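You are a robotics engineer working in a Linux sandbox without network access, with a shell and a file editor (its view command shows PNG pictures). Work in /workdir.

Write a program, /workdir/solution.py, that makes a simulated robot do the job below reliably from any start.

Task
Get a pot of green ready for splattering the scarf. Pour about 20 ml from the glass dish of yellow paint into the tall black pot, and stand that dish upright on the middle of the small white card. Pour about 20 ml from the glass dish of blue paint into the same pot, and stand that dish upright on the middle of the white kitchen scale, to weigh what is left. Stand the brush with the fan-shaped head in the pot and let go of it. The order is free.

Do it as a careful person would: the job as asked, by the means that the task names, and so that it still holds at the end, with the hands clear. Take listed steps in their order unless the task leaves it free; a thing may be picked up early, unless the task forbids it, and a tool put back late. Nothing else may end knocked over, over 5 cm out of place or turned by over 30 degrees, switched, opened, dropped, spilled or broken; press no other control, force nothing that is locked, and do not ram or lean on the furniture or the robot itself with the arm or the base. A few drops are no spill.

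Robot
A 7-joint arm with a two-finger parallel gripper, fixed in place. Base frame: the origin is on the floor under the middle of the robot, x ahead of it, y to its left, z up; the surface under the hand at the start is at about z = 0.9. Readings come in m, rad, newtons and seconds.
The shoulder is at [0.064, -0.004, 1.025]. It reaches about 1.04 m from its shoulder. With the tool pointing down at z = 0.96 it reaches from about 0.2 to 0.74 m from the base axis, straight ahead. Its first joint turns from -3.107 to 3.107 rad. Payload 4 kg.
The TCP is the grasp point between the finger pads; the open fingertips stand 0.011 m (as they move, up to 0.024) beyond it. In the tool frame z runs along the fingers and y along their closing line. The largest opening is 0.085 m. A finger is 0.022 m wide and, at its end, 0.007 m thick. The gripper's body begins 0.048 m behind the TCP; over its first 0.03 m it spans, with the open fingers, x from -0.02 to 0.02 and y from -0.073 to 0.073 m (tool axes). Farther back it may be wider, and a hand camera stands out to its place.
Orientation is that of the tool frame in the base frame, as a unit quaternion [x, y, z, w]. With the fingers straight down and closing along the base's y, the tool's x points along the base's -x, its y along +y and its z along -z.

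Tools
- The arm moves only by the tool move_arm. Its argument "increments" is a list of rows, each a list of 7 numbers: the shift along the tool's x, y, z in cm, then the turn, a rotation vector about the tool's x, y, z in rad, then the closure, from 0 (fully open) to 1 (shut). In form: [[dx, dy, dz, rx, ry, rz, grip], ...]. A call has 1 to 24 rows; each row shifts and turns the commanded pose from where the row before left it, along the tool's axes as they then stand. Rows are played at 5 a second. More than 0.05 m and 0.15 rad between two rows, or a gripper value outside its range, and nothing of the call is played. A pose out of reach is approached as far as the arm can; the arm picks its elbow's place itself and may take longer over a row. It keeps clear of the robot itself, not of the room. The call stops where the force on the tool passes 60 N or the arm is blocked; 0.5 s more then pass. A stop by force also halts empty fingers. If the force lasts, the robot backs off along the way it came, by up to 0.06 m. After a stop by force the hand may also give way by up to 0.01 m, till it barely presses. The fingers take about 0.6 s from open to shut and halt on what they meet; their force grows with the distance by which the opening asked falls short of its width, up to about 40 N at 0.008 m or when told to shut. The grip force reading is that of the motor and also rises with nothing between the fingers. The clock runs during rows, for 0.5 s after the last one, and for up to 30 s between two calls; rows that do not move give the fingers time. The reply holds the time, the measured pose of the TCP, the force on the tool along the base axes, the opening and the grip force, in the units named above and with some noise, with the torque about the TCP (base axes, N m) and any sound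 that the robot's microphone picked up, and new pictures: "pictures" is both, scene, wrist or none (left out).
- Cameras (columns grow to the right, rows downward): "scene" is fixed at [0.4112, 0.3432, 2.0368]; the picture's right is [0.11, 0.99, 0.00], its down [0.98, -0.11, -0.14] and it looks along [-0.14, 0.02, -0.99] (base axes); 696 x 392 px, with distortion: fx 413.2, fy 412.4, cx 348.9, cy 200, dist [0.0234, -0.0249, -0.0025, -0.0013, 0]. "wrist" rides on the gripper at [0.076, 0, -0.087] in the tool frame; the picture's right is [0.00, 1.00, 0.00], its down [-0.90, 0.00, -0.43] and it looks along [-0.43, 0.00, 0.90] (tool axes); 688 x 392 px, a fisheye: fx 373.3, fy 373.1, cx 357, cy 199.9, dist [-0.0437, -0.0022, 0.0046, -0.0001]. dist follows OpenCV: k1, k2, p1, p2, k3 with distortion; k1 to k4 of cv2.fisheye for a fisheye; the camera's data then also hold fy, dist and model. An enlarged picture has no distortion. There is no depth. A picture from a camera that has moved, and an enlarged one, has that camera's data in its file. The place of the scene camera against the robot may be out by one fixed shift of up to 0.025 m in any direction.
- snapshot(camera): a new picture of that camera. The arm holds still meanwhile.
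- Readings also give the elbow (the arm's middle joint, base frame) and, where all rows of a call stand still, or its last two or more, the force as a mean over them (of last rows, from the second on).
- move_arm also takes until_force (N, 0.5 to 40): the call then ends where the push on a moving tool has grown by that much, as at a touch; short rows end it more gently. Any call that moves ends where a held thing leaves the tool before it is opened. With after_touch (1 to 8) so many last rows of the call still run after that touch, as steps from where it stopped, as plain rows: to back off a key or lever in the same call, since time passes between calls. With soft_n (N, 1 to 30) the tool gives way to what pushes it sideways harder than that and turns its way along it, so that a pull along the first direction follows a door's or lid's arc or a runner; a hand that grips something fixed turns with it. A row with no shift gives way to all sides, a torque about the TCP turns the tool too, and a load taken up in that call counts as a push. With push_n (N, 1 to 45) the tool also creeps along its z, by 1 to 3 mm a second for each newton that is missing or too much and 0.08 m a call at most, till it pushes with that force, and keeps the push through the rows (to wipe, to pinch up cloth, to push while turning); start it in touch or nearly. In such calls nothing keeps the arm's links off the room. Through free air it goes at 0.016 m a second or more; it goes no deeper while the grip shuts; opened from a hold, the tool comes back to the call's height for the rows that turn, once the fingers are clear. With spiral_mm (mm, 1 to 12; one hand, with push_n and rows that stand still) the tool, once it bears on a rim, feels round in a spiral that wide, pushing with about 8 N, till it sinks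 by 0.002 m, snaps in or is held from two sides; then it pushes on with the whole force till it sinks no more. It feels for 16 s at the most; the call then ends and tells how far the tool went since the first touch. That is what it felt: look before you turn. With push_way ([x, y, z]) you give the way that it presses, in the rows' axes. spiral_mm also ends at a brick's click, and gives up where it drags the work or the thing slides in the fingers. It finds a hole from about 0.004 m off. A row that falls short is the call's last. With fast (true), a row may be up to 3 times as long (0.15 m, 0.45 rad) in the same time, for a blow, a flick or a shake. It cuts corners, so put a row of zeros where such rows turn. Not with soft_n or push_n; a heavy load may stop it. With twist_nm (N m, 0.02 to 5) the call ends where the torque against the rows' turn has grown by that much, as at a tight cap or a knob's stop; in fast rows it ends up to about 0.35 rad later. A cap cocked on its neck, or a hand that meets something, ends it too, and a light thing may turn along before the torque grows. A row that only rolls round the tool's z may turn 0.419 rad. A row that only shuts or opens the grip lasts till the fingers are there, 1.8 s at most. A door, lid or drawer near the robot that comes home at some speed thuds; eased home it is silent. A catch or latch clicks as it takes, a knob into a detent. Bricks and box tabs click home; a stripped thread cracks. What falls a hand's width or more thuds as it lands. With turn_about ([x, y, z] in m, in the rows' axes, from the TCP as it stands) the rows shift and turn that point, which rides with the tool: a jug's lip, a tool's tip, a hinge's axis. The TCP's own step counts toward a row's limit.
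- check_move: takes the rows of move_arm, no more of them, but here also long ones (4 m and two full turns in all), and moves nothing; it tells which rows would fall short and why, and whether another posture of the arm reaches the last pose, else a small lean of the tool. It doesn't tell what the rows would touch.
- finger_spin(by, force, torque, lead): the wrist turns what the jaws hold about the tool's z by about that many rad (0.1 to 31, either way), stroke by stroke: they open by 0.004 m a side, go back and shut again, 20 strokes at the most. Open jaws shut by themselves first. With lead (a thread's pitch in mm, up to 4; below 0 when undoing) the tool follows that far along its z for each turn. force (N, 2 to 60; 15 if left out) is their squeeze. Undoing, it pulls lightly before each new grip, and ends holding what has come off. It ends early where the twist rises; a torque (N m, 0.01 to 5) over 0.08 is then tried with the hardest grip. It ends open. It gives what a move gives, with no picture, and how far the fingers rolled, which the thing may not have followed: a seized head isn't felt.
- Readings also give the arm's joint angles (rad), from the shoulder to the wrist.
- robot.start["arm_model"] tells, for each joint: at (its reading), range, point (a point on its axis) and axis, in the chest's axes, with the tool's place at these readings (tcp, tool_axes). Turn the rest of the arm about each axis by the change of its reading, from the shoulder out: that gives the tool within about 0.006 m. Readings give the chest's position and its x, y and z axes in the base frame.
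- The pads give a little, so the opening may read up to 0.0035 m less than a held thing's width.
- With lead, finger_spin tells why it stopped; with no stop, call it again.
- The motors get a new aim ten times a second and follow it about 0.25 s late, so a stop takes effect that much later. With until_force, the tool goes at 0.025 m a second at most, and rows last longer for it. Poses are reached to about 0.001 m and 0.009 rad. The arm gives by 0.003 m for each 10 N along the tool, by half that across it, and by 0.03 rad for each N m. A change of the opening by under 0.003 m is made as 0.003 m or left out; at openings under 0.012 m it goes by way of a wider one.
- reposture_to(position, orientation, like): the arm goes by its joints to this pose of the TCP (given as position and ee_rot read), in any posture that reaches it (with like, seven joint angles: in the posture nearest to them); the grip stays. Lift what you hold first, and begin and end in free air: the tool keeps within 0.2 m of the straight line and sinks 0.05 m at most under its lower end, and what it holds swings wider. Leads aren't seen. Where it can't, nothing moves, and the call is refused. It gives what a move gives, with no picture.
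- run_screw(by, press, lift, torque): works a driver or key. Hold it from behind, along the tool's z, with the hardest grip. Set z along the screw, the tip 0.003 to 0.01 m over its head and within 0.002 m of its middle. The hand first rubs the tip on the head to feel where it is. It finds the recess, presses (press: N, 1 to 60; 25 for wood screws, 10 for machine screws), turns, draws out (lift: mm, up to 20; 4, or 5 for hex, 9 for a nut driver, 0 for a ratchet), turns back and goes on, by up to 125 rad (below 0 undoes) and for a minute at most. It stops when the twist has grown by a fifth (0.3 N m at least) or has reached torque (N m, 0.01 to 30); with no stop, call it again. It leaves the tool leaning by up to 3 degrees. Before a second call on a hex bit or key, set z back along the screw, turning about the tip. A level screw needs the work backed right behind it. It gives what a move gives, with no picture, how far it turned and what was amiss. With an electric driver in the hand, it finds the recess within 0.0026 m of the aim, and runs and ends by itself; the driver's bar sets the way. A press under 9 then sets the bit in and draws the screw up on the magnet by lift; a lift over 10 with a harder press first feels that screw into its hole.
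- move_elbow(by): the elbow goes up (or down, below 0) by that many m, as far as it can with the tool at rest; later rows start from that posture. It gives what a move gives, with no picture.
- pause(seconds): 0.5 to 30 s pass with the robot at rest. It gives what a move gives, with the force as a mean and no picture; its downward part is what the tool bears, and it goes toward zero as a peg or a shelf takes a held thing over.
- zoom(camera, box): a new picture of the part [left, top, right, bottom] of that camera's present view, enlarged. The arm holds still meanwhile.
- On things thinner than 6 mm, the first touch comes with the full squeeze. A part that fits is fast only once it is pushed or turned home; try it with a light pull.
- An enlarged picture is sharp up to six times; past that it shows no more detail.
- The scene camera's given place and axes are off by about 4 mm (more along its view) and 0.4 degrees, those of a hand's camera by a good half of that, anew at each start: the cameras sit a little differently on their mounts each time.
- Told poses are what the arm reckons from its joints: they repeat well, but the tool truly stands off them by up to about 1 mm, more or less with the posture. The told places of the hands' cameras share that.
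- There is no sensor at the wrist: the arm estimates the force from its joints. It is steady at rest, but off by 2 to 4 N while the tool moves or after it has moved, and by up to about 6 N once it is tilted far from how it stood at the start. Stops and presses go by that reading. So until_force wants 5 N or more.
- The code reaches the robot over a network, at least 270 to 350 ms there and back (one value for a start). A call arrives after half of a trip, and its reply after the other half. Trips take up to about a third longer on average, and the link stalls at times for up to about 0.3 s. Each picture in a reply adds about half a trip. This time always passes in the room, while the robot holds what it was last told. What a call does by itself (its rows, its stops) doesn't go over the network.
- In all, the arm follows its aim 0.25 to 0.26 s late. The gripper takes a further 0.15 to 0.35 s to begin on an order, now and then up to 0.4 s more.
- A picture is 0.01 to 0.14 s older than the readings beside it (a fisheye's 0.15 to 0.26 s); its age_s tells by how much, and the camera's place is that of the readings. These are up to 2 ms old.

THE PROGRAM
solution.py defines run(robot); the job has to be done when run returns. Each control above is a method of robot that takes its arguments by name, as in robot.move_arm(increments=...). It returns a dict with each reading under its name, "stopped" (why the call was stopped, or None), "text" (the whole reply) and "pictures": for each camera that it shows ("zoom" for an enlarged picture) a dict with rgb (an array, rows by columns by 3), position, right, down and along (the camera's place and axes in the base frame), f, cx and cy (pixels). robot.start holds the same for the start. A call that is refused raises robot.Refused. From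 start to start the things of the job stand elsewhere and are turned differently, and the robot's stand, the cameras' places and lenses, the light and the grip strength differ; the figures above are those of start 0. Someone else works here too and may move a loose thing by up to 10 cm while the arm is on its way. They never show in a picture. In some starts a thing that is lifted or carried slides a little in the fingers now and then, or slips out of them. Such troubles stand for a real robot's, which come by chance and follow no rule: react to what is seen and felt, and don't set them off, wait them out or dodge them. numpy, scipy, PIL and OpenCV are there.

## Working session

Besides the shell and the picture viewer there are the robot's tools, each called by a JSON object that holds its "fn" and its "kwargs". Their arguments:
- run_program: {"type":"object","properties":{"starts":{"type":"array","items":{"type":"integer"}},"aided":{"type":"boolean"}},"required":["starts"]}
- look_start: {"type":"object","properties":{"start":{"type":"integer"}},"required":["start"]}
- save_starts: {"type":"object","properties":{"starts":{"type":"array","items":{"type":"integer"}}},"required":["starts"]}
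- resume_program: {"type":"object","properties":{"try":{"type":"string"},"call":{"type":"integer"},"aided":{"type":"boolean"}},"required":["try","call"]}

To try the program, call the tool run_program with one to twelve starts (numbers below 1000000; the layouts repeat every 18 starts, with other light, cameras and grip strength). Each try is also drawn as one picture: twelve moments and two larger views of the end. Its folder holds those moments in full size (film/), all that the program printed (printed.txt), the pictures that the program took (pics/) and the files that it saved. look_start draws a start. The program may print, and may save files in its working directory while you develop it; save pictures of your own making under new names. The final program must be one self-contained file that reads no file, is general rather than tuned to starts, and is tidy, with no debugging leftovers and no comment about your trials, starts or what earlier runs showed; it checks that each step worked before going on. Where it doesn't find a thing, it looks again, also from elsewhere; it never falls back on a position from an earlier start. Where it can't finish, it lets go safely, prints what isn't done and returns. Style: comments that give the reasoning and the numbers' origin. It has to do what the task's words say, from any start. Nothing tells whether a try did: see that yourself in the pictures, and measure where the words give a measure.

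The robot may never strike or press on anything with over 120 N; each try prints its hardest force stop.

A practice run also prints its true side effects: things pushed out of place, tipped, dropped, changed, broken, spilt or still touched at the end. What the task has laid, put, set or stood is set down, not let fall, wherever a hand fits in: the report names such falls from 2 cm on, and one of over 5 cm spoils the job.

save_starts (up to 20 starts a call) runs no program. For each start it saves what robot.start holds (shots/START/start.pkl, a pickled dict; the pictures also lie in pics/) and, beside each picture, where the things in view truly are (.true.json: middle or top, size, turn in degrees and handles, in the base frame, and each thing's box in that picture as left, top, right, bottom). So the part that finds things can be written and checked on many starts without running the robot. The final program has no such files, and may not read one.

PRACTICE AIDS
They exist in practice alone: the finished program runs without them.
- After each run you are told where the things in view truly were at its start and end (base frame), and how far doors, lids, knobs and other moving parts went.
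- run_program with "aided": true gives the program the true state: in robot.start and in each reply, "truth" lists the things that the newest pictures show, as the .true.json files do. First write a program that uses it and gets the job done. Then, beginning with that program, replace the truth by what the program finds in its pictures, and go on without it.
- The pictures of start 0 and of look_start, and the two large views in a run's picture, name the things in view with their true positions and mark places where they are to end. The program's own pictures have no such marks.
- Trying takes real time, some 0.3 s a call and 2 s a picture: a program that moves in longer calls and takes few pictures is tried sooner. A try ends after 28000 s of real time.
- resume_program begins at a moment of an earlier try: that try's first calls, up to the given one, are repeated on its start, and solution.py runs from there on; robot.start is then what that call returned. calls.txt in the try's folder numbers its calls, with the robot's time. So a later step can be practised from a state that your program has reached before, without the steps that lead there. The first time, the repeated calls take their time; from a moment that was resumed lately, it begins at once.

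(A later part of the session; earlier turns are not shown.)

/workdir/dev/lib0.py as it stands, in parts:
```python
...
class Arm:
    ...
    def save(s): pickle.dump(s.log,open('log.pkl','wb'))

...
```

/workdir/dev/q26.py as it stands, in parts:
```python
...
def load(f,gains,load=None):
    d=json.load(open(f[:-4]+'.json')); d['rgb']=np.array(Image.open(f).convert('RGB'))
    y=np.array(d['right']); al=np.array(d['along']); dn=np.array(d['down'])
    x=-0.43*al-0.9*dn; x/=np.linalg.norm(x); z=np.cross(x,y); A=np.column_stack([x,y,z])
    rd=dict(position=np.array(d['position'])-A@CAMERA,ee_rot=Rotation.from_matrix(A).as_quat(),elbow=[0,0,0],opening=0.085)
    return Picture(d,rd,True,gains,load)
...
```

```bash
cd /workdir; cat dev/e_job.py
```

```text
# ----------------------------------------------------------------- the job

LEAN = np.radians(20)         # makes the hand's camera look nearly straight down
CARRY_Z = POT_TOP + 0.065     # of the TCP: a held dish passes 3.5 cm over the pot
LOOK_Z = POT_TOP + 0.145      # of the TCP: the whole scale fits into the picture
LIFT_SPEED = 0.06             # m/s: things are taken up gently, as the dishes are full
BRUSH_GRIP = 0.6              # 34 mm open: the tips hardly sink as they shut from there
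CAMERA = np.array([0.076, 0.0, -0.087])
DISH_BOX = [220, 112, 500, 392]     # where a dish between the fingers shows in the picture
HANDLE_BOX = [297, 0, 417, 160]     # and where a held brush's handle does
RIM_OVER_TCP = 0.006          # held any deeper, a dish makes the fingers curl round it
SEAT_NOISE = (0.006, 0.002)   # the most that seat_of() changes for a dish that hasn't slid
DOSE = 20e-6 / (np.pi * BORE_RADIUS ** 2)     # 20 ml, as a drop of the level: 7 mm
LOOKOUTS = [at_height(SHOULDER + radius * heading(np.radians(azimuth)), TABLE_Z)
            for radius in (0.55, 0.35, 0.72) for azimuth in (0, 45, 90, -45)]

# What the dishes are stood on: its size, and how far its middle lies from its outline's.
MARKS = {"card": (CARD_SIZE, 0.0), "scale": (SCALE_SIZE, PAN_SHIFT)}

# Seen from above, as rounded boxes: half length, half width, radius, and the top's height.
OUTLINES = {"pot": (0, 0, POT_RADIUS, POT_TOP),
            "yellow": (0, 0, DISH_RADIUS, SCALE_TOP + DISH_HEIGHT),
            "blue": (0, 0, DISH_RADIUS, SCALE_TOP + DISH_HEIGHT),
            "scale": (SCALE_SIZE[0] / 2, SCALE_SIZE[1] / 2, 0, SCALE_TOP)}


def hand_balls(opening):
    """Balls that cover the hand: their x, y and z in the tool frame, and their radii."""
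    half = opening / 2
    finger = [(0, half + 0.004, 0.008, 0.012), (0, half + 0.012, -0.018, 0.016),
              (0, 0.4 * half + 0.036, -0.052, 0.024)]
    body = [(0, 0, -0.100, 0.046), (0, 0, -0.150, 0.046), (-0.030, 0, -0.116, 0.036)]
    camera = [(0.085, 0, -0.100, 0.032), (0.050, 0, -0.110, 0.025)]
    return np.array(finger + [(x, -y, z, r) for x, y, z, r in finger] + body + camera)


def gap_beside(name, place, points):
    """How far points lie outside a thing's outline, seen from above."""
    half_length, half_width, radius, _ = OUTLINES[name]
    along, across = np.abs(place.offsets(points))
    return np.maximum(np.hypot(np.maximum(along - half_length, 0),
                               np.maximum(across - half_width, 0)) - radius, 0)


def look_pose(aim, turn=0.0):
    """The camera sees `aim` 11 degrees ahead: midway between the fingers and the picture's top."""
    yaw = outward(aim) + turn
    eye = tool_axes(yaw, LEAN) @ CAMERA
    tcp = aim - eye - (LOOK_Z + eye[2] - aim[2]) * np.tan(np.radians(11)) * heading(yaw)
    radius = np.clip(apart(tcp, SHOULDER), 0.22, 0.65)      # the reach at this height
    return Pose(at_height(SHOULDER + radius * heading(outward(tcp)), LOOK_Z), yaw, LEAN)


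class Job:
    """The steps of the task.  Each can be begun anew from wherever a trouble left it."""

    def __init__(self, robot):
        self.arm = Arm(robot)
        self.places = {}          # where each thing was last seen
        self.full = {}            # a dish's paint depth before any was poured
        self.tilts = {}           # how far a dish has been tilted over the pot
        self.dosed, self.doubted = set(), set()
        self.regrips = {"yellow": 0, "blue": 0}
        self.taken_from = None    # the pose in which the present load was gripped
        self.level_lean = LEAN    # the lean at which it is level
        self.rim = None           # a held dish's rim in the tool frame,
        self.seat = None          # where it last sat in the hand,
        self.slid = False         # whether it has slid since it was gripped,
        self.eye_error = 0.0      # and by how much the camera sees it too high
        self.from_tail = None     # where a held brush is gripped,
        self.pitch_error = 0.0    # and by how much the camera misreads its pitch

    # Finding things

    def note(self, picture, names):
        """Things seen in passing.  Only a clear sight replaces an earlier one: the robot's
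        dark stand, or a thing cut by the picture's edge, can score up to about 0.65.
        """
        for name in names:
            place = FINDERS[name](picture)
            if place and (name not in self.places or place.score > 0.7):
                self.places[name] = place

    def may_be_near(self, name, point):
        """A thing that was never seen clearly may be anywhere."""
        place = self.places.get(name)
        return place is None or place.score < 0.8 or apart(place.point, point) < 0.3

    def survey(self):
        for camera in ("scene", "wrist"):
            self.note(self.arm.develop(camera, self.arm.robot.start["pictures"][camera]),
                      [name for name in FINDERS if name not in self.places])
        first = self.places.get("yellow")
        self.arm.unwind(look_pose(first.point if first else LOOKOUTS[0]))

    def hints(self, name):
        """Where a thing was last seen, where the scene camera has it, and then a search."""
        yield self.places.pop(name, None)
        yield FINDERS[name](self.arm.picture("scene"))
        for lookout in LOOKOUTS:
            yield (FINDERS[name](self.arm.go_and_look(look_pose(lookout)))
                   or FINDERS[name](self.arm.picture("scene")))

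    def locate(self, name):
        """A thing's place, once the hand's camera has found it right where it was aimed."""
        for count, place in enumerate(self.hints(name)):
            for _ in range(3):
                if place is None:
                    break
                aim = place.point
                picture = self.arm.go_and_look(look_pose(aim, turn=(0.0, 0.5, -0.5)[count % 3]))
                place = FINDERS[name](picture)
                if place and apart(place.point, aim) < 0.04:
                    self.note(picture, [other for other in OUTLINES
                                        if other != name and self.may_be_near(other, aim)])
                    self.places[name] = place
                    return place
        raise Lost(f"{name} is not to be found")

    def confirm(self, name, **known):
        """A last look from where the hand is, in case the thing was moved while it came."""
        before, place = self.places[name], FINDERS[name](self.arm.picture("wrist"), **known)
        if place is None:
            raise Trouble(f"{name} is no longer where it was")
        self.places[name] = place
        if apart(place.point, before.point) > 0.015 or abs(wrap(place.yaw - before.yaw)) > 0.15:
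            raise Trouble(f"{name} has been moved")
        return place

    def doubt(self, name):
        """A close view shows only part of a thing, so it sends the hand back just once."""
        if name not in self.doubted:
            self.doubted.add(name)
            raise Trouble(f"{name} seems to have been moved")

    def floor_under(self, point):
        scale = self.places.get("scale")
        return SCALE_TOP if scale and gap_beside("scale", scale, point) == 0 else TABLE_Z

    # Choosing a pose

    def clearance(self, pose, opening):
        balls = hand_balls(opening)
        centres = pose.where(balls[:, :3])
        gaps = [np.hypot(gap_beside(name, place, centres),
                         np.maximum(centres[:, 2] - OUTLINES[name][3], 0)) - balls[:, 3]
                for name, place in self.places.items()
                if name in OUTLINES and gap_beside(name, place, pose.point) > 0]
        return np.min(gaps, initial=1.0)

    def roomiest(self, poses, opening, way_there):
        """The pose that is in reach and leaves the hand most room; 2.5 cm is room enough.

        `poses` come in the order of liking, and `way_there` gives the way to one.
        """
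        rooms = np.array([self.clearance(pose, opening) for pose in poses])
        liking = np.minimum(rooms, 0.025) - np.linspace(0, 0.008, len(poses))
        for i in np.argsort(-liking):
            if rooms[i] > -0.003 and self.arm.can_follow(way_there(poses[i])):
                return poses[i]
        raise Trouble("there is no room for the hand")

    def dish_pose(self, point, lean, pivot=(0.0, 0.0, 0.0)):
        """A dish is round, so the hand may come with any yaw."""
        turns = np.radians(sorted(range(-150, 151, 10), key=abs))
        poses = [Pose(point, outward(point) + turn, lean, pivot=pivot) for turn in turns]
        return self.roomiest(poses, 0.085, lambda pose: [self.over(pose), pose])

    @staticmethod
    def over(pose):
        return pose.moved((CARRY_Z - pose.tcp[2]) * UP)

    # The dishes

    def gauge(self, colour):
        """Read how the dish sits between the fingers, and return its paint's depth."""
        pose, held = self.arm.pose, bool(self.arm.load)
        # A held dish may have slid down, by as much as the pads are long.
        guesses = [Rim(pose.where(self.rim) + (self.eye_error - slide) * UP, pose.yaw,
                       self.level_lean - pose.lean) for slide in ((0.0, 0.015) if held else (0.0,))]
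        for _ in range(2):
            picture = self.arm.picture("wrist", DISH_BOX)
            # Of two fits about as good, the one that has turned less is the likelier.
            support, rim = max((fit_rim(picture, guess, free_pitch=held) for guess in guesses),
                               key=lambda fit: fit[0] - 100 * abs(fit[1].pitch - guesses[0].pitch))
            if support >= 30:
                self.rim = (rim.centre - self.eye_error * UP - pose.tcp) @ pose.axes * [1, 0, 1]
                before, self.seat = self.seat, seat_of(rim, picture)
                # The pitch is read only to 2 degrees or so: a dish that hasn't slid keeps its own.
                change = pose.lean + rim.pitch - self.level_lean
                self.slid = held and (self.slid or abs(change) > np.radians(3)
                                      or np.any(np.abs(self.seat - before) > SEAT_NOISE))
                if self.slid:
                    self.level_lean += change
                return paint_depth(picture, rim, colour)
        raise Trouble(f"the {colour} dish does not show between the fingers")

    def foot(self):
        """The middle of a held dish's underside, in the tool frame."""
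        return self.rim - DISH_HEIGHT * UP @ tool_axes(0.0, self.level_lean)

    def pick_dish(self, colour):
        dish = self.locate(colour)
        floor = self.floor_under(dish.point)
        rim_z = floor + DISH_HEIGHT
        grasp = self.dish_pose(at_height(dish.point, rim_z - RIM_OVER_TCP), LEAN)
        hover = rim_z + 0.027         # the tips are 1 cm over the rim
        self.arm.move(self.over(grasp))
        self.arm.move(grasp.at(hover), speed=0.15)
        dish = self.confirm(colour, floor=floor)
        grasp = Pose(at_height(dish.point, grasp.point[2]), grasp.yaw, LEAN)
        self.arm.move(grasp.at(hover))
        if self.arm.feel(grasp, speed=0.025):
            raise Trouble("the fingers met something on their way down")
        # The dish stands at a known height, which tells the camera's error on its mount.
        self.rim = RIM_OVER_TCP * UP @ grasp.axes
        self.level_lean, self.eye_error = self.arm.pose.lean, 0.0
        depth = self.gauge(colour)
        self.eye_error = self.arm.pose.where(self.rim)[2] - rim_z
        self.rim -= self.eye_error * UP @ grasp.axes * [1, 0, 1]
        if colour not in self.tilts:
            if depth is None:
                raise Trouble(f"the level of the {colour} paint cannot be read")
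            # Paint that has been shaken reads too high, so the lowest level counts.
            self.full[colour] = max(depth, self.full.get(colour, 0.0))
        self.taken_from = grasp.at(floor)
        self.arm.grasp("dish")
        self.arm.move(self.over(grasp), speed=LIFT_SPEED)
        del self.places[colour]

    def check_grip(self, colour):
        """A dish that has slid is stood down and gripped afresh, as a degree of pitch is 2 ml.

        If it keeps sliding, its pitch as read has to do, unless it hangs by its rim or far askew.
        """
        self.gauge(colour)
        sunk = RIM_OVER_TCP - (tool_axes(0.0, self.level_lean) @ self.rim)[2]
        unsafe = sunk > 0.012 or abs(self.level_lean - LEAN) > np.radians(12)
        if unsafe or (self.slid and self.regrips[colour] < 5):
            self.regrips[colour] += 1
            self.put_back()
            self.places[colour] = Place(self.taken_from.point)
            raise Trouble(f"the {colour} dish had slid in the fingers")

    def pouring(self, pot, yaw, swing, tilt):
        """The dish tilted towards `yaw + swing`, about its lip on that side.

        The lip is 6 mm past the pot's middle, so paint that creeps down the glass
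        before it drops falls inside too, and high enough for the level dish's foot.
        """
        level, way = tool_axes(yaw, self.level_lean), yaw + swing
        axes = Rotation.from_rotvec(tilt * heading(way + np.pi / 2)).as_matrix() @ level
        return Pose.of(at_height(pot.point, POT_TOP + DISH_HEIGHT + 0.014) + 0.006 * heading(way),
                       axes, yaw, pivot=self.rim + DISH_RADIUS * heading(way) @ level)

    def pour(self, colour):
        self.check_grip(colour)
        pot = self.locate("pot")
        rest = self.full[colour] + DOSE
        tilt = self.tilts.get(colour) or tilt_for(rest)
        # Tilting sideways keeps the wrist in reach.  For a far pot the hand points more
        # outwards, and the lip is chosen to one side, still well clear of the finger.
        for turn, swing in np.radians([(90, 0), (-90, 0), (65, 25), (-65, -25),
                                       (120, 0), (-120, 0)]):
            yaw = outward(pot.point) + turn
            if self.arm.can_follow([self.pouring(pot, yaw, swing, t) for t in (0.0, tilt + 0.15)]):
                break
        else:
            raise Trouble("the pot is out of reach for pouring")
        self.arm.move(self.pouring(pot, yaw, swing, 0.0))
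        for _ in range(3):
            self.check_grip(colour)
            pot = self.confirm("pot", least=0.46)     # the dish hides half of it
            self.arm.move(self.pouring(pot, yaw, swing, 0.0))
            self.tilts[colour] = tilt
            self.arm.move(self.pouring(pot, yaw, swing, tilt), spin=0.22)
            self.arm.wait(5.0)        # the stream has thinned to drips by then
            self.arm.move(self.pouring(pot, yaw, swing, 0.0), spin=0.26)
            self.arm.wait(3.0)        # for the last drips, and for the level to settle
            # Stirred paint reads up to 5 ml too full, while the tilt doses to about 2 ml.  So
            # only 8 ml or more are made up for, and by halves.  But a dish that slid may have
            # turned back: that one is tilted as far once more, which cannot overdo the dose.
            depth = self.gauge(colour)
            if depth is None or depth > rest - (0.15 if self.slid else 0.4) * DOSE:
                break
            if not self.slid:
                tilt += (tilt_for(rest) - tilt_for(depth)) / 2
        self.dosed.add(colour)

    def set_down(self, pose, mark=None):
        """Lower the load from 3 cm above `pose` until it bears on something, and let go."""
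        self.arm.move(self.over(pose))
        self.arm.move(pose.moved(0.03 * UP), speed=0.15)
        if mark and not outline_in_place(self.arm.picture("wrist"), self.places[mark],
                                         MARKS[mark][0]):
            self.doubt(mark)
        if not self.arm.feel(pose.moved(-0.015 * UP)):
            raise Trouble("there is nothing to set it down on")
        self.arm.fingers(0.0 if self.arm.load == "dish" else BRUSH_GRIP)

    def middle_of(self, mark):
        place = self.locate(mark)
        return place.point + MARKS[mark][1] * heading(place.yaw)

    def stand_dish(self, colour, mark):
        middle = self.middle_of(mark)
        self.gauge(colour)
        stand = self.dish_pose(middle, self.level_lean, self.foot())
        self.set_down(stand, mark)
        self.places[colour] = Place(middle)
        self.level_lean = self.arm.pose.lean
        depth = self.gauge(colour)
        self.arm.move(self.over(stand))
        return depth

    def use_dish(self, colour, mark):
        if not self.arm.load:
            self.pick_dish(colour)
        if colour not in self.dosed:
            self.pour(colour)
        depth = self.stand_dish(colour, mark)
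        middle = self.middle_of(mark)
        dish = find_dish(self.arm.picture("wrist"), colour, middle[2])
        if dish is None or apart(dish.point, middle) > 0.012:
            raise Trouble(f"the {colour} dish is not on the middle of the {mark}")
        amount = f"about {20 * (depth - self.full[colour]) / DOSE:.0f} ml" if depth else "most"
        print(f"By its level, {amount} of the {colour} is poured; the dish stands "
              f"{1000 * apart(dish.point, middle):.0f} mm from the middle of the {mark}.")

    # The brush

    def head(self):
        """A held brush's head in the tool frame."""
        return TIPS + (BRUSH_LENGTH - self.from_tail) * tool_axes(0.0, self.level_lean)[0]

    def droop(self):
        """By how much a held brush has turned in the fingers, head down."""
        pitch = handle_pitch(self.arm.picture("wrist", HANDLE_BOX), self.from_tail)
        return pitch - self.pitch_error - self.level_lean

    def pick_brush(self):
        """Grip the handle near its tail, with the head on the camera's side.

        Then the fingers stay outside the pot, and leaning back turns the head down.
        """
        def grasp(brush, yaw, lean, from_tail):
            spot = brush.point + (from_tail - BRUSH_LENGTH / 2) * heading(brush.yaw)
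            return Pose(at_height(spot, TABLE_Z), yaw + wrap(brush.yaw - yaw), lean, pivot=TIPS)

        def lookout(pose):
            return Pose(at_height(brush.point, CARRY_Z + 0.01), pose.yaw, np.radians(12))

        brush = self.locate("brush")
        turn = wrap(brush.yaw - outward(brush.point))
        turns = [turn] if abs(turn) < 2.6 else [turn, turn - np.sign(turn) * 2 * np.pi]
        pose = self.roomiest([grasp(brush, outward(brush.point) + turn, lean, from_tail)
                              for turn in turns for from_tail in (0.035, 0.022, 0.048)
                              for lean in np.radians([12, 0, -12])],
                             0.034, lambda pose: [lookout(pose), self.over(pose), pose])
        self.from_tail = BRUSH_LENGTH / 2 - apart(pose.point, brush.point)
        self.arm.move(lookout(pose))
        brush = self.confirm("brush")
        pose = grasp(brush, pose.yaw, pose.lean, self.from_tail)
        self.arm.grip = BRUSH_GRIP
        self.arm.move(self.over(pose))
        self.arm.move(pose.at(TABLE_Z + 0.018), speed=0.15)
        if not tail_in_place(self.arm.picture("wrist"), brush):
            self.doubt("brush")
        # The handle is only 7 mm thick, so the table is felt for; beyond its edge there is none.
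        touched = self.arm.feel(pose.at(TABLE_Z - 0.008))
        self.arm.move(self.arm.pose.moved(0.002 * UP) if touched else pose.at(TABLE_Z + 0.003))
        self.taken_from = self.arm.pose
        self.arm.grasp("brush")
        # The brush still lies level, which tells the camera's error on its mount.
        self.level_lean, self.pitch_error = self.arm.pose.lean, 0.0
        self.pitch_error = self.droop()
        self.arm.move(self.over(pose), speed=LIFT_SPEED)

    def way_into_pot(self, pot, turn, radius):
        """Turn the brush head down, nearer the robot if need be, and bring it into the pot.

        It ends 12 degrees off upright with its head off the middle, which is
        near to how it will lean on the rim, so that it hardly moves when let go.
        The head enters on that side too, which leaves it 4 cm to swing in.
        """
        yaw, flat = outward(pot.point) + turn, self.level_lean
        turning = SHOULDER + min(radius, apart(pot.point, SHOULDER)) * heading(outward(pot.point))
        heads = [at_height(turning, POT_TOP + 0.035)] + [
            at_height(pot.point, z) + ahead * heading(yaw) for z, ahead in (
                (POT_TOP + 0.025, 0.009), (POT_FLOOR + 0.05, 0.009), (POT_FLOOR - 0.015, 0.021))]
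        return [Pose(heads[0], yaw, flat, pivot=self.head())] + [
            Pose(head, yaw, flat - np.radians(78), pivot=self.head()) for head in heads]

    def put_brush_in(self):
        pot = self.locate("pot")
        droop = self.droop()
        if abs(droop) > np.radians(5):        # less may be the reading's own error
            self.level_lean += droop
        ways = (self.way_into_pot(pot, turn, radius) for radius in (0.46, 0.38)
                for turn in np.radians([-120, 120, -90, 90, -150, 150]))
        way = next((way for way in ways if self.arm.can_follow(way)), None)
        if way is None:
            raise Trouble("the pot is out of reach for the brush")
        flat, upright, above, inside, bottom = way
        self.arm.move(flat)
        self.arm.move(upright)
        # It may turn on the way, or be turned by the rim.  The pale room is a poor ground
        # to read that against, so the hand goes back to where it looks down.
        for pose, speed in ((above, 0.22), (inside, 0.08)):
            self.arm.move(pose, speed=speed)
            if self.droop() > np.radians(10):
                self.doubt("the held brush")
        self.arm.feel(bottom, speed=0.02)
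        if self.arm.pose.where(self.head())[2] > POT_FLOOR + 0.03:     # it may slide in the grip
            raise Trouble("the brush does not come down on the pot's floor")
        if not wall_hides_handle(self.arm.picture("wrist"), pot):
            raise Trouble("the brush is not inside the pot")
        self.arm.fingers(0.3)
        self.arm.wait(1.0)
        back = self.arm.pose.moved(-0.08 * self.arm.pose.axes[:, 2])
        self.arm.move(back, speed=0.1)
        self.arm.grip = 0.0
        self.arm.move(back.at(LOOK_Z))
        self.back_off()

    def brush_stands(self):
        pot = self.locate("pot")
        return handle_in_mouth(self.arm.picture("wrist"), pot)

    def stand_brush(self):
        # A brush that was lost on the way is looked for in the pot first.
        if not self.arm.load and not (self.from_tail and self.brush_stands()):
            self.pick_brush()
        if self.arm.load:
            self.put_brush_in()
            if not self.brush_stands():
                raise Trouble("the brush does not stand in the pot")
        print("The brush stands in the pot.")

    # Getting out of trouble

    def back_off(self):
        """Straight up to free air, with a dish level again; empty fingers open only there."""
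        pose, load = self.arm.pose, self.arm.load
        lowest = pose.where(self.head())[2] if load == "brush" else pose.tcp[2] - 0.03
        rise = max(CARRY_Z - 0.03 - lowest, 0.0)
        lean = self.level_lean if load == "dish" else pose.lean
        free = Pose(pose.tcp + rise * UP, pose.yaw, lean)
        if not self.arm.can_follow([free]):       # then slant towards the middle of the reach
            away = 0.04 * np.sign(0.45 - apart(pose.tcp, SHOULDER)) * heading(outward(pose.tcp))
            self.arm.move(pose.moved(away + 0.04 * UP), speed=LIFT_SPEED)
            free = free.moved(away)
        self.arm.move(free, speed=0.12)
        if not load and self.arm.grip:
            self.arm.fingers(0.0)
        # A hand that lies on its back can be brought upright only near the robot.
        if self.arm.pose.lean < -np.radians(30):
            pose = self.arm.pose
            inward = SHOULDER + min(apart(pose.tcp, SHOULDER), 0.42) * heading(outward(pose.tcp))
            for lean in (pose.lean, 0.0):
                self.arm.move(Pose(at_height(inward, max(pose.tcp[2], LOOK_Z)), pose.yaw, lean))

    def put_back(self):
        """Set the load down where it was taken from."""
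        if self.arm.load:
            pose = self.taken_from
            if self.arm.load == "dish":
                pose = Pose(pose.point, pose.yaw, self.level_lean, pivot=self.foot())
            self.back_off()
            self.set_down(pose)
            self.arm.move(self.over(pose))

    def attempt(self, step, *arguments, tries=15):
        """Do a step, beginning it anew after a trouble; tell whether it got done."""
        for count in range(tries):
            try:
                if count:
                    self.back_off()
                if count == 9:        # a trouble that lasts may come from the grip
                    self.put_back()
                step(*arguments)
                return True
            except Trouble as trouble:
                print(f"Trouble: {trouble}.")
                if isinstance(trouble, Lost):
                    break
        return False


def run(robot):
    job = Job(robot)
    job.survey()
    # The brush comes last, as it would stand in the way of pouring.
    steps = (
        ("pouring the yellow and standing its dish on the card", job.use_dish, "yellow", "card"),
        ("pouring the blue and standing its dish on the scale", job.use_dish, "blue", "scale"),
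        ("standing the brush in the pot", job.stand_brush))
    for what, step, *arguments in steps:
        if job.arm.load or not job.attempt(step, *arguments):     # each step needs an empty hand
            print(f"Not done: {what}.")
            job.attempt(job.back_off, tries=2)
            job.attempt(job.put_back, tries=3)
```

```bash
cd /workdir; cat dev/a_head.py dev/d_arm.py
```

```text
"""Mix a pot of green: 20 ml of yellow, 20 ml of blue, then the fan brush.

Things are found in top-down views made from the cameras' pictures, and found
again just before they are used, as they may have been moved.  A dish is dosed
by its tilt: the paint's level tells how much it holds, and a dish held at a
given tilt runs down to a known rest.  The level is read again afterwards.

Lengths are in m and angles in rad, in the base frame, unless said otherwise.
The hand's attitude is given by `yaw`, the compass direction of its camera side
(tool x), and `lean`, by how much the fingers point towards that side.
"""
from functools import partial

import cv2
import numpy as np
from scipy import ndimage
from scipy.optimize import least_squares
from scipy.spatial.transform import Rotation

UP = np.array([0.0, 0.0, 1.0])

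# The things' sizes and looks, as measured in the cameras' pictures.
TABLE_Z = 0.900
PAPER_TINT = np.array([0.18, 0.23])           # of the table's brown cover, in neutral light
DISH_RADIUS, DISH_HEIGHT = 0.0345, 0.036
RING_RADIUS = 0.0328          # the dark line that shows on the glass rim
BORE_RADIUS, BORE_DEPTH = 0.0301, 0.0296      # the dish's inside
POT_RADIUS, POT_TOP, POT_FLOOR = 0.040, TABLE_Z + 0.125, TABLE_Z + 0.008
CARD_SIZE, CARD_TOP = (0.127, 0.089), TABLE_Z + 0.001
SCALE_SIZE, SCALE_TOP = (0.220, 0.170), TABLE_Z + 0.018
PAN_SHIFT = 0.018             # the display takes one end, so the pan lies off centre
BRUSH_LENGTH, BRUSH_Z = 0.189, TABLE_Z + 0.004
HANDLE_WIDTHS = {0.050: 0.0067, 0.100: 0.0081, 0.130: 0.0071}     # by distance from the tail

# The arm, from the task's text and its model.
SHOULDER = np.array([0.064, 0.0, 1.025])
HAND_LENGTH = 0.310           # from the wrist's bend to the TCP
TIPS = np.array([0.0, 0.0, 0.023])            # of nearly shut fingers, in the tool frame


class Trouble(Exception):
    """A step did not work out; it may when it is begun anew."""


class Lost(Trouble):
    """A thing was not found, even by a search."""


def heading(yaw):
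    return np.array([np.cos(yaw), np.sin(yaw), 0.0])


def outward(point):
    """The compass direction from the shoulder to a point."""
    return np.arctan2(point[1] - SHOULDER[1], point[0] - SHOULDER[0])


def wrap(angle):
    return (angle + np.pi) % (2 * np.pi) - np.pi


def at_height(point, z):
    return np.array([point[0], point[1], z])


def apart(a, b):
    """The distance of two points as seen from above."""
    return float(np.hypot(a[0] - b[0], a[1] - b[1]))


def ramp(value, zero, one):
    """A soft threshold: 0 at `zero`, 1 at `one`."""
    return np.clip((value - zero) / (one - zero), 0.0, 1.0)


def tool_axes(yaw, lean):
    """The tool's x, y and z axes as the columns of a matrix."""
    ahead = heading(yaw)
    x = ahead * np.cos(lean) + UP * np.sin(lean)
    z = ahead * np.sin(lean) - UP * np.cos(lean)
    return np.column_stack([x, np.cross(z, x), z])




# ------------------------------------------------------------------ moving

class Pose:
    """An attitude of the hand, with the tool point `pivot` put at `point`."""

    def __init__(self, point, yaw, lean, roll=0.0, pivot=(0.0, 0.0, 0.0)):
        self.point, self.pivot = np.asarray(point, float), np.asarray(pivot, float)
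        self.yaw, self.lean, self.roll = yaw, lean, roll
        self.axes = Rotation.from_rotvec(roll * heading(yaw)).as_matrix() @ tool_axes(yaw, lean)
        self.tcp = self.point - self.axes @ self.pivot

    @classmethod
    def of(cls, point, axes, near_yaw, pivot=(0.0, 0.0, 0.0)):
        """Yaw is counted on past a half turn, as the last joint cannot go round and round."""
        yaw = near_yaw + wrap(np.arctan2(axes[0, 1], -axes[1, 1]) - near_yaw)
        return cls(point, yaw, np.arctan2(axes[2, 0], -axes[2, 2]), -np.arcsin(axes[2, 1]), pivot)

    def where(self, tool_point):
        return self.tcp + np.asarray(tool_point) @ self.axes.T

    def moved(self, shift):
        return Pose(self.point + shift, self.yaw, self.lean, self.roll, self.pivot)

    def at(self, z):
        return self.moved((z - self.point[2]) * UP)

    def near(self, other, distance):
        """A turn counts by what it makes at 15 cm, the length of a held brush."""
        askew = Rotation.from_matrix(self.axes.T @ other.axes).magnitude()
        return max(np.linalg.norm(self.tcp - other.tcp), 0.15 * askew) < distance

    def towards(self, goal, shares):
        """Poses on the way to `goal`.  Its pivot swings round the shoulder, clear of the robot."""
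        def polar(pose):
            point = pose.where(goal.pivot)
            return np.array([outward(point), apart(point, SHOULDER), point[2],
                             pose.yaw, pose.lean, pose.roll])

        start, change = polar(self), polar(goal) - polar(self)
        return [Pose(at_height(SHOULDER + radius * heading(azimuth), z), *angles, goal.pivot)
                for azimuth, radius, z, *angles in start + np.outer(shares, change)]


class Arm:
    """The robot's controls in terms of poses, with every move and every hold checked."""

    # The opening on a dish and on the brush's handle, with the pads' give.
    OPENINGS = {"dish": (0.058, 0.073), "brush": (0.0025, 0.012)}

    def __init__(self, robot):
        self.robot, self.grip, self.load = robot, 0.0, None
        start = robot.start
        self.take(start, outward(start["position"]) + start["joint angles"][6])
        self.gains = {camera: white_balance(start["pictures"][camera]["rgb"])
                      for camera in ("scene", "wrist")}
        self.side_error = side_error(Picture(start["pictures"]["wrist"], start, True))

    def take(self, reading, near_yaw):
        self.reading = reading
        axes = Rotation.from_quat(reading["ee_rot"]).as_matrix()
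        self.pose = Pose.of(reading["position"], axes, near_yaw)

    def call(self, control, **arguments):
        try:
            return getattr(self.robot, control)(**arguments)
        except self.robot.Refused as refusal:
            raise Trouble(f"{control} was refused: {refusal}") from None

    def fits(self, load):
        least, most = self.OPENINGS[load]
        return least < self.reading["opening"] < most

    def check_hold(self):
        gone = "left the tool" in (self.reading["stopped"] or "")
        if self.load and (gone or not self.fits(self.load)):
            load, self.load = self.load, None
            raise Trouble(f"the {load} has slipped out of the fingers")

    def rows(self, poses):
        return [[*map(float, (b.tcp - a.tcp) @ a.axes * 100),
                 *map(float, Rotation.from_matrix(a.axes.T @ b.axes).as_rotvec()), self.grip]
                for a, b in zip([self.pose, *poses], poses)]

    def can_follow(self, goals):
        shares = np.linspace(0, 1, min(24 // len(goals), 6) + 1)[1:]
        poses = [pose for a, b in zip([self.pose, *goals], goals) for pose in a.towards(b, shares)]
        return "fall short" not in self.call("check_move", increments=self.rows(poses))["text"]

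    def glide(self, goal, speed, spin, **options):
        """Go to `goal`, easing in and out so that paint doesn't slosh; tell why it stopped."""
        start = self.pose
        steps = np.array(self.rows(start.towards(goal, np.arange(1, 17) / 16)))
        seconds = 16 * np.pi / 2 * max(np.linalg.norm(steps[:, :3], axis=1).max() / 100 / speed,
                                       np.linalg.norm(steps[:, 3:6], axis=1).max() / spin)
        rows = max(int(np.ceil(5 * seconds)), 3)
        calls = int(np.ceil(rows / 24))       # the arm rests between calls, so each one is eased
        eased = (1 - np.cos(np.linspace(0, np.pi, int(np.ceil(rows / calls)) + 1)[1:])) / 2
        for done in range(calls):
            poses = start.towards(goal, (done + eased) / calls)
            reading = self.call("move_arm", increments=self.rows(poses), pictures="none", **options)
            self.take(reading, poses[len(poses) // 2].yaw)
            self.check_hold()
            if self.reading["stopped"] or not self.pose.near(poses[-1], 0.02):
                break
        return self.reading["stopped"]

    def move(self, goal, speed=0.22, spin=0.65):
        """A move through free air.  The top speeds lie just under the limits of a row."""
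        for _ in range(3):            # if it falls short, it may get there with the elbow elsewhere
            stopped = self.glide(goal, speed, spin)
            if stopped:
                raise Trouble(stopped)
            if self.pose.near(goal, 0.003):
                return
        raise Trouble("the arm does not get to its pose")

    def feel(self, goal, speed=0.012):
        """Creep towards `goal`; tell whether something was in the way.

        The force reading swings by up to 4 N either way in motion, so 9 N is
        asked for, and a touch counts only if a second push gets no farther.
        """
        for push in range(8):
            before = self.pose.tcp
            stopped = self.glide(goal, speed, 0.2, until_force=9)
            if stopped and push and np.linalg.norm(self.pose.tcp - before) < 0.002:
                return True
            if not stopped and self.pose.near(goal, 0.004):
                return False
        raise Trouble("the arm does not get to its pose")

    def fingers(self, grip):
        self.grip, self.load = grip, None
        rows = [[0.0] * 6 + [grip]] * 3
        self.take(self.call("move_arm", increments=rows, pictures="none"), self.pose.yaw)

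    def grasp(self, load):
        """Shut the fingers; if they hold anything but `load`, open them as they were."""
        before = self.grip
        self.fingers(1.0)
        if not self.fits(load):
            self.fingers(before)
            raise Trouble(f"the fingers missed the {load}")
        self.load = load

    def wait(self, seconds):
        self.take(self.call("pause", seconds=seconds), self.pose.yaw)
        self.check_hold()

    def unwind(self, goal):
        """Go by the joints to the posture with the elbow up and the last joint at mid range."""
        like = [float(outward(goal.tcp)), 0.4, 0.0, 1.2, 0.0, 1.2, 0.0]
        orientation = Rotation.from_matrix(goal.axes).as_quat()
        try:
            reading = self.robot.reposture_to(position=goal.tcp.tolist(),
                                              orientation=orientation.tolist(), like=like)
        except self.robot.Refused:
            return                    # the present posture has to do
        self.take(reading, goal.yaw)

    def go_and_look(self, goal):
        """With the upper arm upright, joints 1 and 3 wind against each other from move to move,
        till the shoulder is in the hand's way.  That is undone here, high up and with no load.
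        """
        self.move(goal)
        if not self.load and abs(self.reading["joint angles"][2]) > 0.5:
            self.unwind(goal)
        return self.picture("wrist")

    def picture(self, camera, box=None):
        reply = (self.call("zoom", camera=camera, box=box) if box
                 else self.call("snapshot", camera=camera))
        return self.develop(camera, reply["pictures"]["zoom" if box else camera])

    def develop(self, camera, data):
        return Picture(data, self.reading, camera == "wrist", self.gains[camera],
                       self.load, self.side_error)
```

View /workdir/m.png

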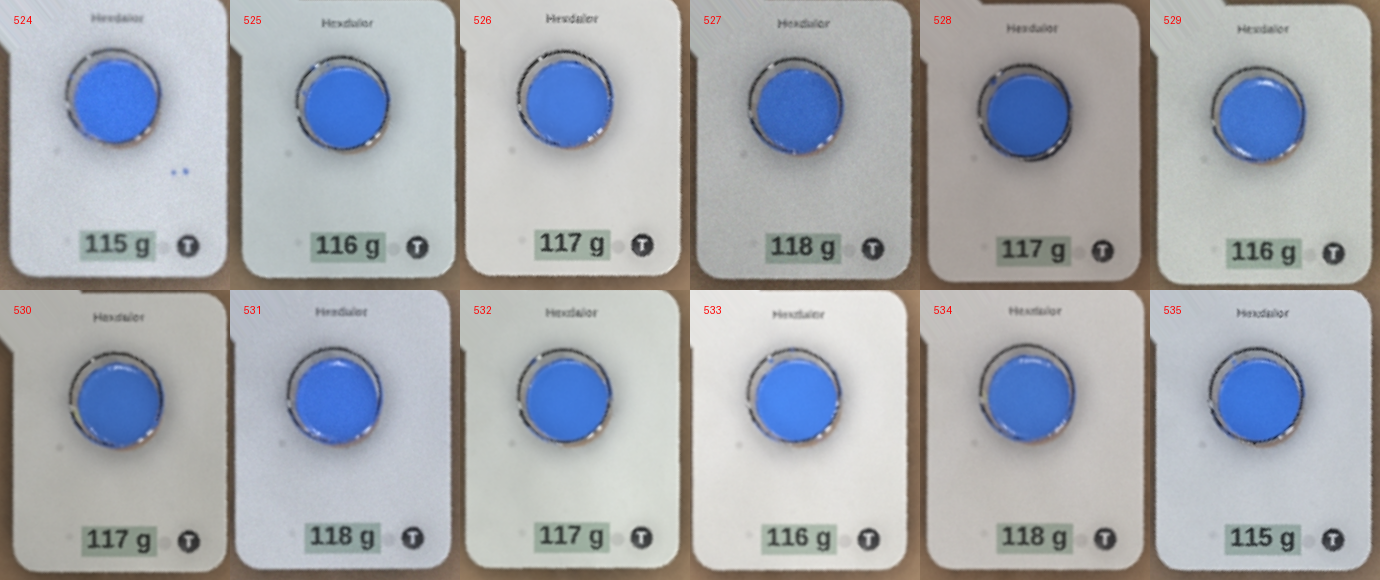

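View /workdir/m2.png

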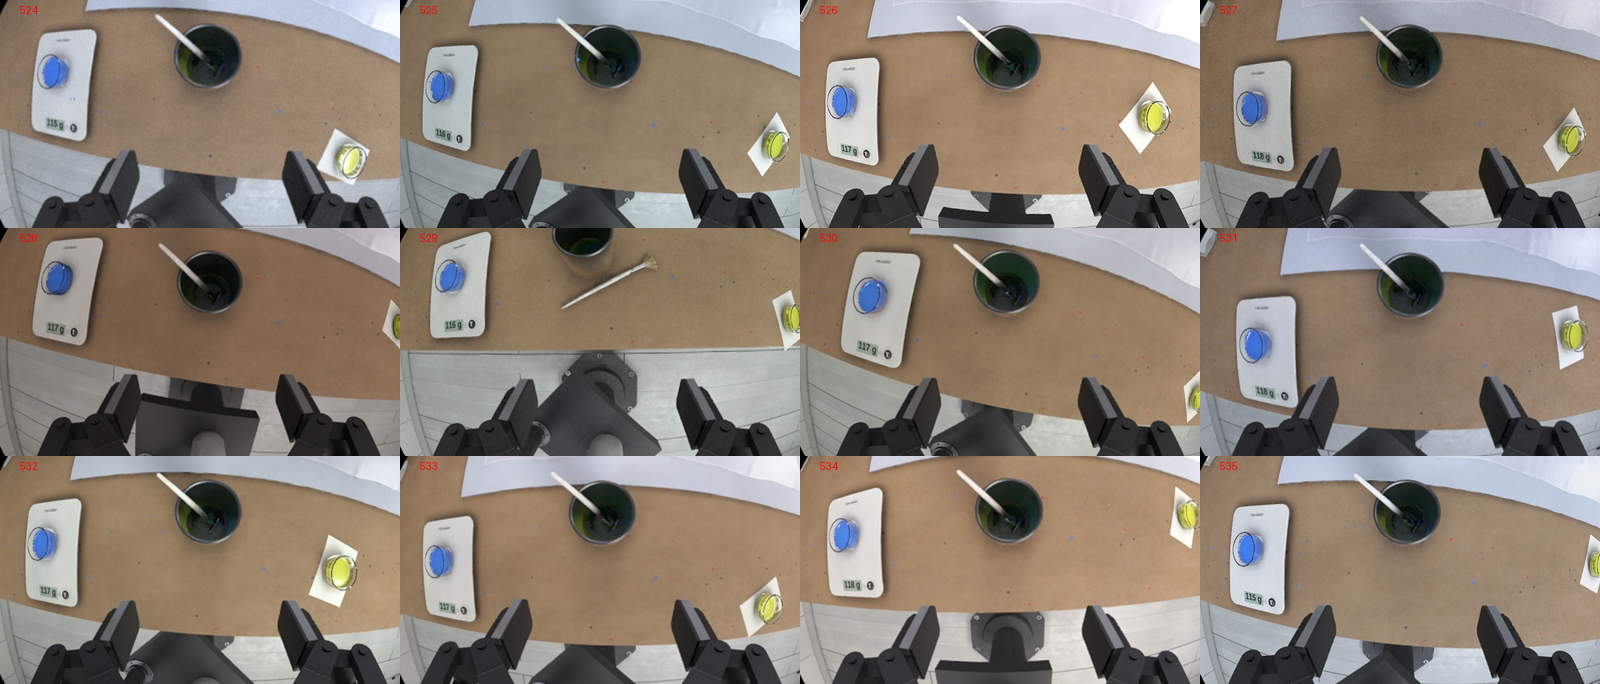

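View /workdir/runs/050_start529/film.png

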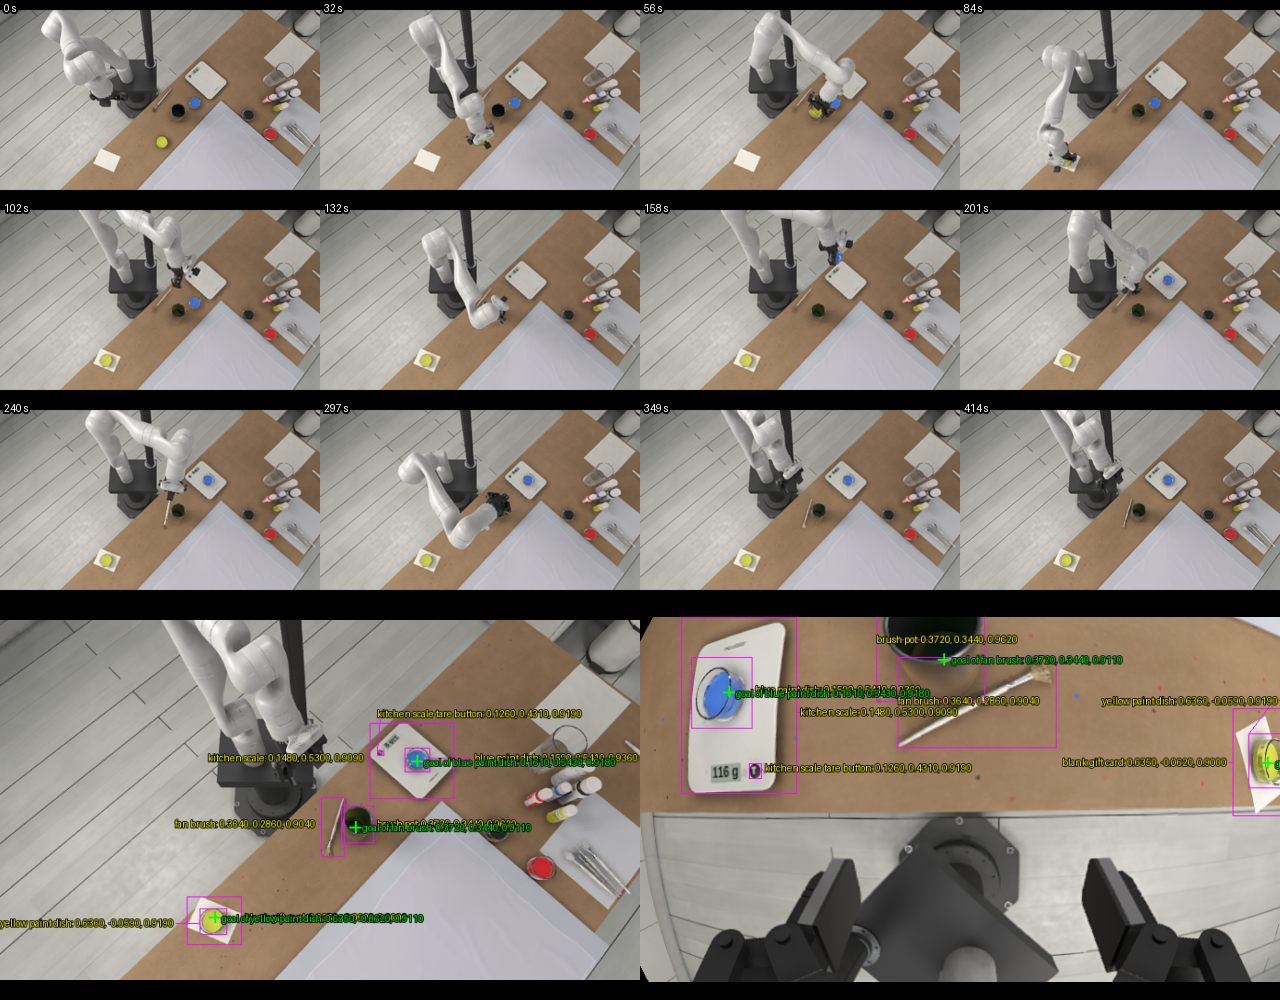

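```bash
cd /workdir; ls runs/050_start529/pics | head -150 | tr '\n' ' '; ls runs/050_start529/film; ls dev
```

```text
000_scene.json 000_scene.png 000_wrist.json 000_wrist.png 004_wrist.json 004_wrist.png 009_wrist.json 009_wrist.png 012_zoom.json 012_zoom.png 017_zoom.json 017_zoom.png 019_wrist.json 019_wrist.png 023_zoom.json 023_zoom.png 024_wrist.json 024_wrist.png 034_zoom.json 034_zoom.png 038_wrist.json 038_wrist.png 039_zoom.json 039_zoom.png 044_wrist.json 044_wrist.png 051_zoom.json 051_zoom.png 054_wrist.json 054_wrist.png 055_wrist.json 055_wrist.png 058_wrist.json 058_wrist.png 064_wrist.json 064_wrist.png 067_zoom.json 067_zoom.png 071_zoom.json 071_zoom.png 074_wrist.json 074_wrist.png 077_zoom.json 077_zoom.png 079_wrist.json 079_wrist.png 087_zoom.json 087_zoom.png 089_wrist.json 089_wrist.png 091_zoom.json 091_zoom.png 095_wrist.json 095_wrist.png 101_zoom.json 101_zoom.png 105_wrist.json 105_wrist.png 106_wrist.json 106_wrist.png 108_wrist.json 108_wrist.png 112_wrist.json 112_wrist.png 115_wrist.json 115_wrist.png 121_zoom.json 121_zoom.png 125_wrist.json 125_wrist.png 126_zoom.json 126_zoom.png 133_zoom.json 133_zoom.png 141_wrist.json 141_wrist.png 142_zoom.json 142_zoom.png 154_wrist.json 154_wrist.png 155_zoom.json 155_zoom.png 168_wrist.json 168_wrist.png 169_zoom.json 169_zoom.png 177_zoom.json 177_zoom.png 179_zoom.json 179_zoom.png 190_wrist.json 190_wrist.png 191_wrist.json 191_wrist.png 193_wrist.json 193_wrist.png 196_wrist.json 196_wrist.png 200_wrist.json 200_wrist.png 201_wrist.json 201_wrist.png 203_wrist.json 203_wrist.png 207_wrist.json 207_wrist.png 208_wrist.json 208_wrist.png 210_wrist.json 210_wrist.png 215_wrist.json 215_wrist.png 216_wrist.json 216_wrist.png 218_wrist.json 218_wrist.png 222_wrist.json 222_wrist.png 223_wrist.json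 223_wrist.png 225_wrist.json 225_wrist.png 229_wrist.json 229_wrist.png 231_wrist.json 231_wrist.png 233_wrist.json 233_wrist.png 237_wrist.json 237_wrist.png 238_wrist.json 238_wrist.png 240_wrist.json 240_wrist.png 244_wrist.json 244_wrist.png 245_wrist.json 245_wrist.png 247_wrist.json 247_wrist.png 252_wrist.json 252_wrist.png 253_wrist.json 253_wrist.png 255_wrist.json 255_wrist.png 259_wrist.json 259_wrist.png 260_wrist.json 260_wrist.png 00_0s.png
01_32s.png
02_56s.png
03_84s.png
04_102s.png
05_132s.png
06_158s.png
07_201s.png
08_240s.png
09_297s.png
10_349s.png
11_414s.png
a_head.py
an.py
b_see.py
build.sh
c_gauge.py
d_arm.py
e1.py
e2.py
e3.py
e4.py
e_job.py
final_v1.py
final_v2.py
final_v3.py
final_v4.py
final_v5.py
j.py
k1.py
lib0.py
mont.py
p1.py
p2.py
p3.py
q1.py
q10.py
q11.py
q12.pkl
q12.py
q13.py
q14.py
q15.py
q16.py
q17.py
q18.py
q19.py
q2.py
q20.pkl
q20.py
q21.py
q22.py
q23.pkl
q23.py
q24.py
q25.py
q26.py
q3.pkl
q3.py
q3.txt
q4.py
q5.py
q6.py
q7.py
q8.py
q9.pkl
q9.py
sc.py
t1.py
t10.py
t11.py
t12.py
t13.py
t14.py
t15.py
t2.py
t3.py
t4.py
t5.py
t6.py
t7.py
t8.py
t9.py
z_c.py
z_rec.py
z_score.py
z_swap.py
z_x1.py
z_x10.py
z_x10b.py
z_x11.py
z_x12.py
z_x2.py
z_x3.py
z_x4.py
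z_x5.py
z_x6.py
z_x7.py
z_x8.py
z_x9.py
```

```bash
cd /workdir; cat > /tmp/mm.py <<'E'
from PIL import Image, ImageDraw
import json
names="115_wrist 121_zoom 125_wrist 126_zoom 133_zoom 141_wrist 142_zoom 154_wrist 155_zoom 168_wrist 169_zoom 177_zoom 179_zoom 190_wrist 191_wrist".split()
W=Image.new('RGB',(1600,1000))
x=y=0
for n in names:
    im=Image.open(f'runs/050_start529/pics/{n}.png').convert('RGB')
    s=250/im.height
    im=im.resize((int(im.width*s),250))
    if x+im.width>1600: x=0;y+=250
    W.paste(im,(x,y)); ImageDraw.Draw(W).text((x+3,y+3),n,fill=(255,0,0)); x+=im.width+2
    j=json.load(open(f'runs/050_start529/pics/{n}.json'))
    print(n,[round(v,3) for v in j['position']],[round(v,2) for v in j['along']])
W.save('m.png')
E
python3 /tmp/mm.py; cat dev/z_x10b.py; cat dev/z_x9.py; cat dev/z_rec.py
```

```text
115_wrist [0.265, 0.266, 1.041] [-0.19, 0.14, -0.97]
121_zoom [0.265, 0.266, 1.028] [-0.18, 0.15, -0.97]
125_wrist [0.34, 0.306, 1.278] [-0.06, -0.07, -1.0]
126_zoom [0.34, 0.306, 1.278] [-0.06, -0.07, -1.0]
133_zoom [0.404, 0.238, 1.176] [-0.31, 0.95, 0.03]
141_wrist [0.338, 0.304, 1.278] [-0.07, -0.07, -0.99]
142_zoom [0.338, 0.304, 1.278] [-0.07, -0.07, -0.99]
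154_wrist [0.338, 0.303, 1.277] [-0.06, -0.07, -1.0]
155_zoom [0.338, 0.303, 1.277] [-0.06, -0.07, -1.0]
168_wrist [0.339, 0.305, 1.278] [-0.07, -0.07, -1.0]
169_zoom [0.339, 0.305, 1.278] [-0.07, -0.07, -1.0]
177_zoom [0.452, 0.266, 1.208] [-0.72, 0.65, -0.22]
179_zoom [0.452, 0.267, 1.117] [-0.73, 0.65, -0.22]
190_wrist [0.338, 0.303, 1.278] [-0.07, -0.07, -1.0]
191_wrist [0.338, 0.303, 1.278] [-0.07, -0.07, -1.0]

_droop = Job.droop
def _d(self):
    d = _droop(self)
    T = [t for t in self.arm.robot.log[-1]['rep'].get('truth') or [] if t['name'] == 'fan brush']
    true = np.nan
    if T:
        c = (np.array(T[0]['centre']) - self.arm.pose.tcp) @ self.arm.pose.axes - TIPS
        true = np.degrees(np.arctan2(c[2], c[0]))
    print('  %s lean %.0f level %.0f droop %.1f true pitch %.1f' % (traceback.extract_stack()[-2].name, np.degrees(self.arm.pose.lean), np.degrees(self.level_lean), np.degrees(d), true))
    return d
Job.droop = _d

def run(robot):
    r = _Rec(robot)
    r.start = dict(robot.start)
    r.start['pictures'] = {c: robot.snapshot(camera=c)['pictures'][c] for c in ('scene', 'wrist')}
    job = Job(r)
    job.arm.side_error = 0.0
    job.arm.take(r.start, outward(r.start['position']) - 1.3)
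    job.arm.load, job.arm.grip = 'brush', 1.0
    job.level_lean, job.from_tail, job.pitch_error = np.radians(-12), 0.048, 0.0
    job.attempt(job.stand_brush, tries=3)

_droop = Job.droop
def _d(self):
    d = _droop(self)
    T = [t for t in self.arm.robot.log[-1]['rep'].get('truth') or [] if t['name'] == 'fan brush']
    true = np.nan
    if T:
        c = (np.array(T[0]['centre']) - self.arm.pose.tcp) @ self.arm.pose.axes - TIPS
        true = np.degrees(np.arctan2(c[2], c[0]))
    print('  %s lean %.0f level %.0f droop %.1f true pitch %.1f' % (traceback.extract_stack()[-2].name, np.degrees(self.arm.pose.lean), np.degrees(self.level_lean), np.degrees(d), true))
    return d
Job.droop = _d
_pick = Job.pick_brush
def _p(self):
    _pick(self)
    if int(self.arm.robot.start['position'][0] * 1e4) % 2:      # pretend it has turned unnoticed
        self.level_lean -= np.radians(15); print('  pretend')
Job.pick_brush = _p
def run(robot):
    r = _Rec(robot)
    try:
        job = Job(r); job.survey(); job.attempt(job.stand_brush, tries=5)
    finally: pickle.dump(r.log, open('log.pkl', 'wb'))


# ---- development only: record every call
import pickle, time, traceback
_run = run
class _Rec:
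    def __init__(s, robot):
        s._r = robot; s.start = robot.start; s.Refused = robot.Refused; s.log = [dict(name='start', kw={}, rep=robot.start, at='')]
    def __getattr__(s, name):
        f = getattr(s._r, name)
        def g(**kw):
            at = '>'.join('%s:%d' % (x.name, x.lineno) for x in traceback.extract_stack()[:-1] if x.name not in ('call', 'attempt', 'run', '<module>', 'glide') and 'solution' in x.filename)
            rep = f(**kw)
            s.log.append(dict(name=name, kw=kw, rep=rep, at=at))
            return rep
        return g
_gauge = Job.gauge
def _g(self, colour):
    d = _gauge(self, colour)
    print('  gauge t=%.0f %s %s rim %s lean %.1f depth %s slid %s seat %s' % (self.arm.reading['clock'], traceback.extract_stack()[-2].name, colour, np.round(self.rim * 1000, 1), np.degrees(self.level_lean), d and round(d * 1000, 1), self.slid, np.round(self.seat * [120, 1000], 1)))
    return d
Job.gauge = _g
def run(robot):
    r = _Rec(robot)
    try:
        _run(r)
        for e in r.log[::-1]:
            t = [t for t in e['rep'].get('truth') or [] if t['name'] == 'kitchen scale pan']
            if t: break
        pic = Picture(robot.start['pictures']['scene'], robot.start, False)
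        sc = find_scale(Picture(r.snapshot(camera='scene')['pictures']['scene'], r.log[-2]['rep'] if 'elbow' in r.log[-2]['rep'] else robot.start, False)) or find_scale(pic)
        if sc:
            u, v = pic.pixels(sc.point)
            r.zoom(camera='scene', box=[int(max(u - 60, 0)), int(max(v - 60, 0)), int(min(u + 60, 696)), int(min(v + 60, 392))])
    finally:
        pickle.dump(r.log, open('log.pkl', 'wb'))
```

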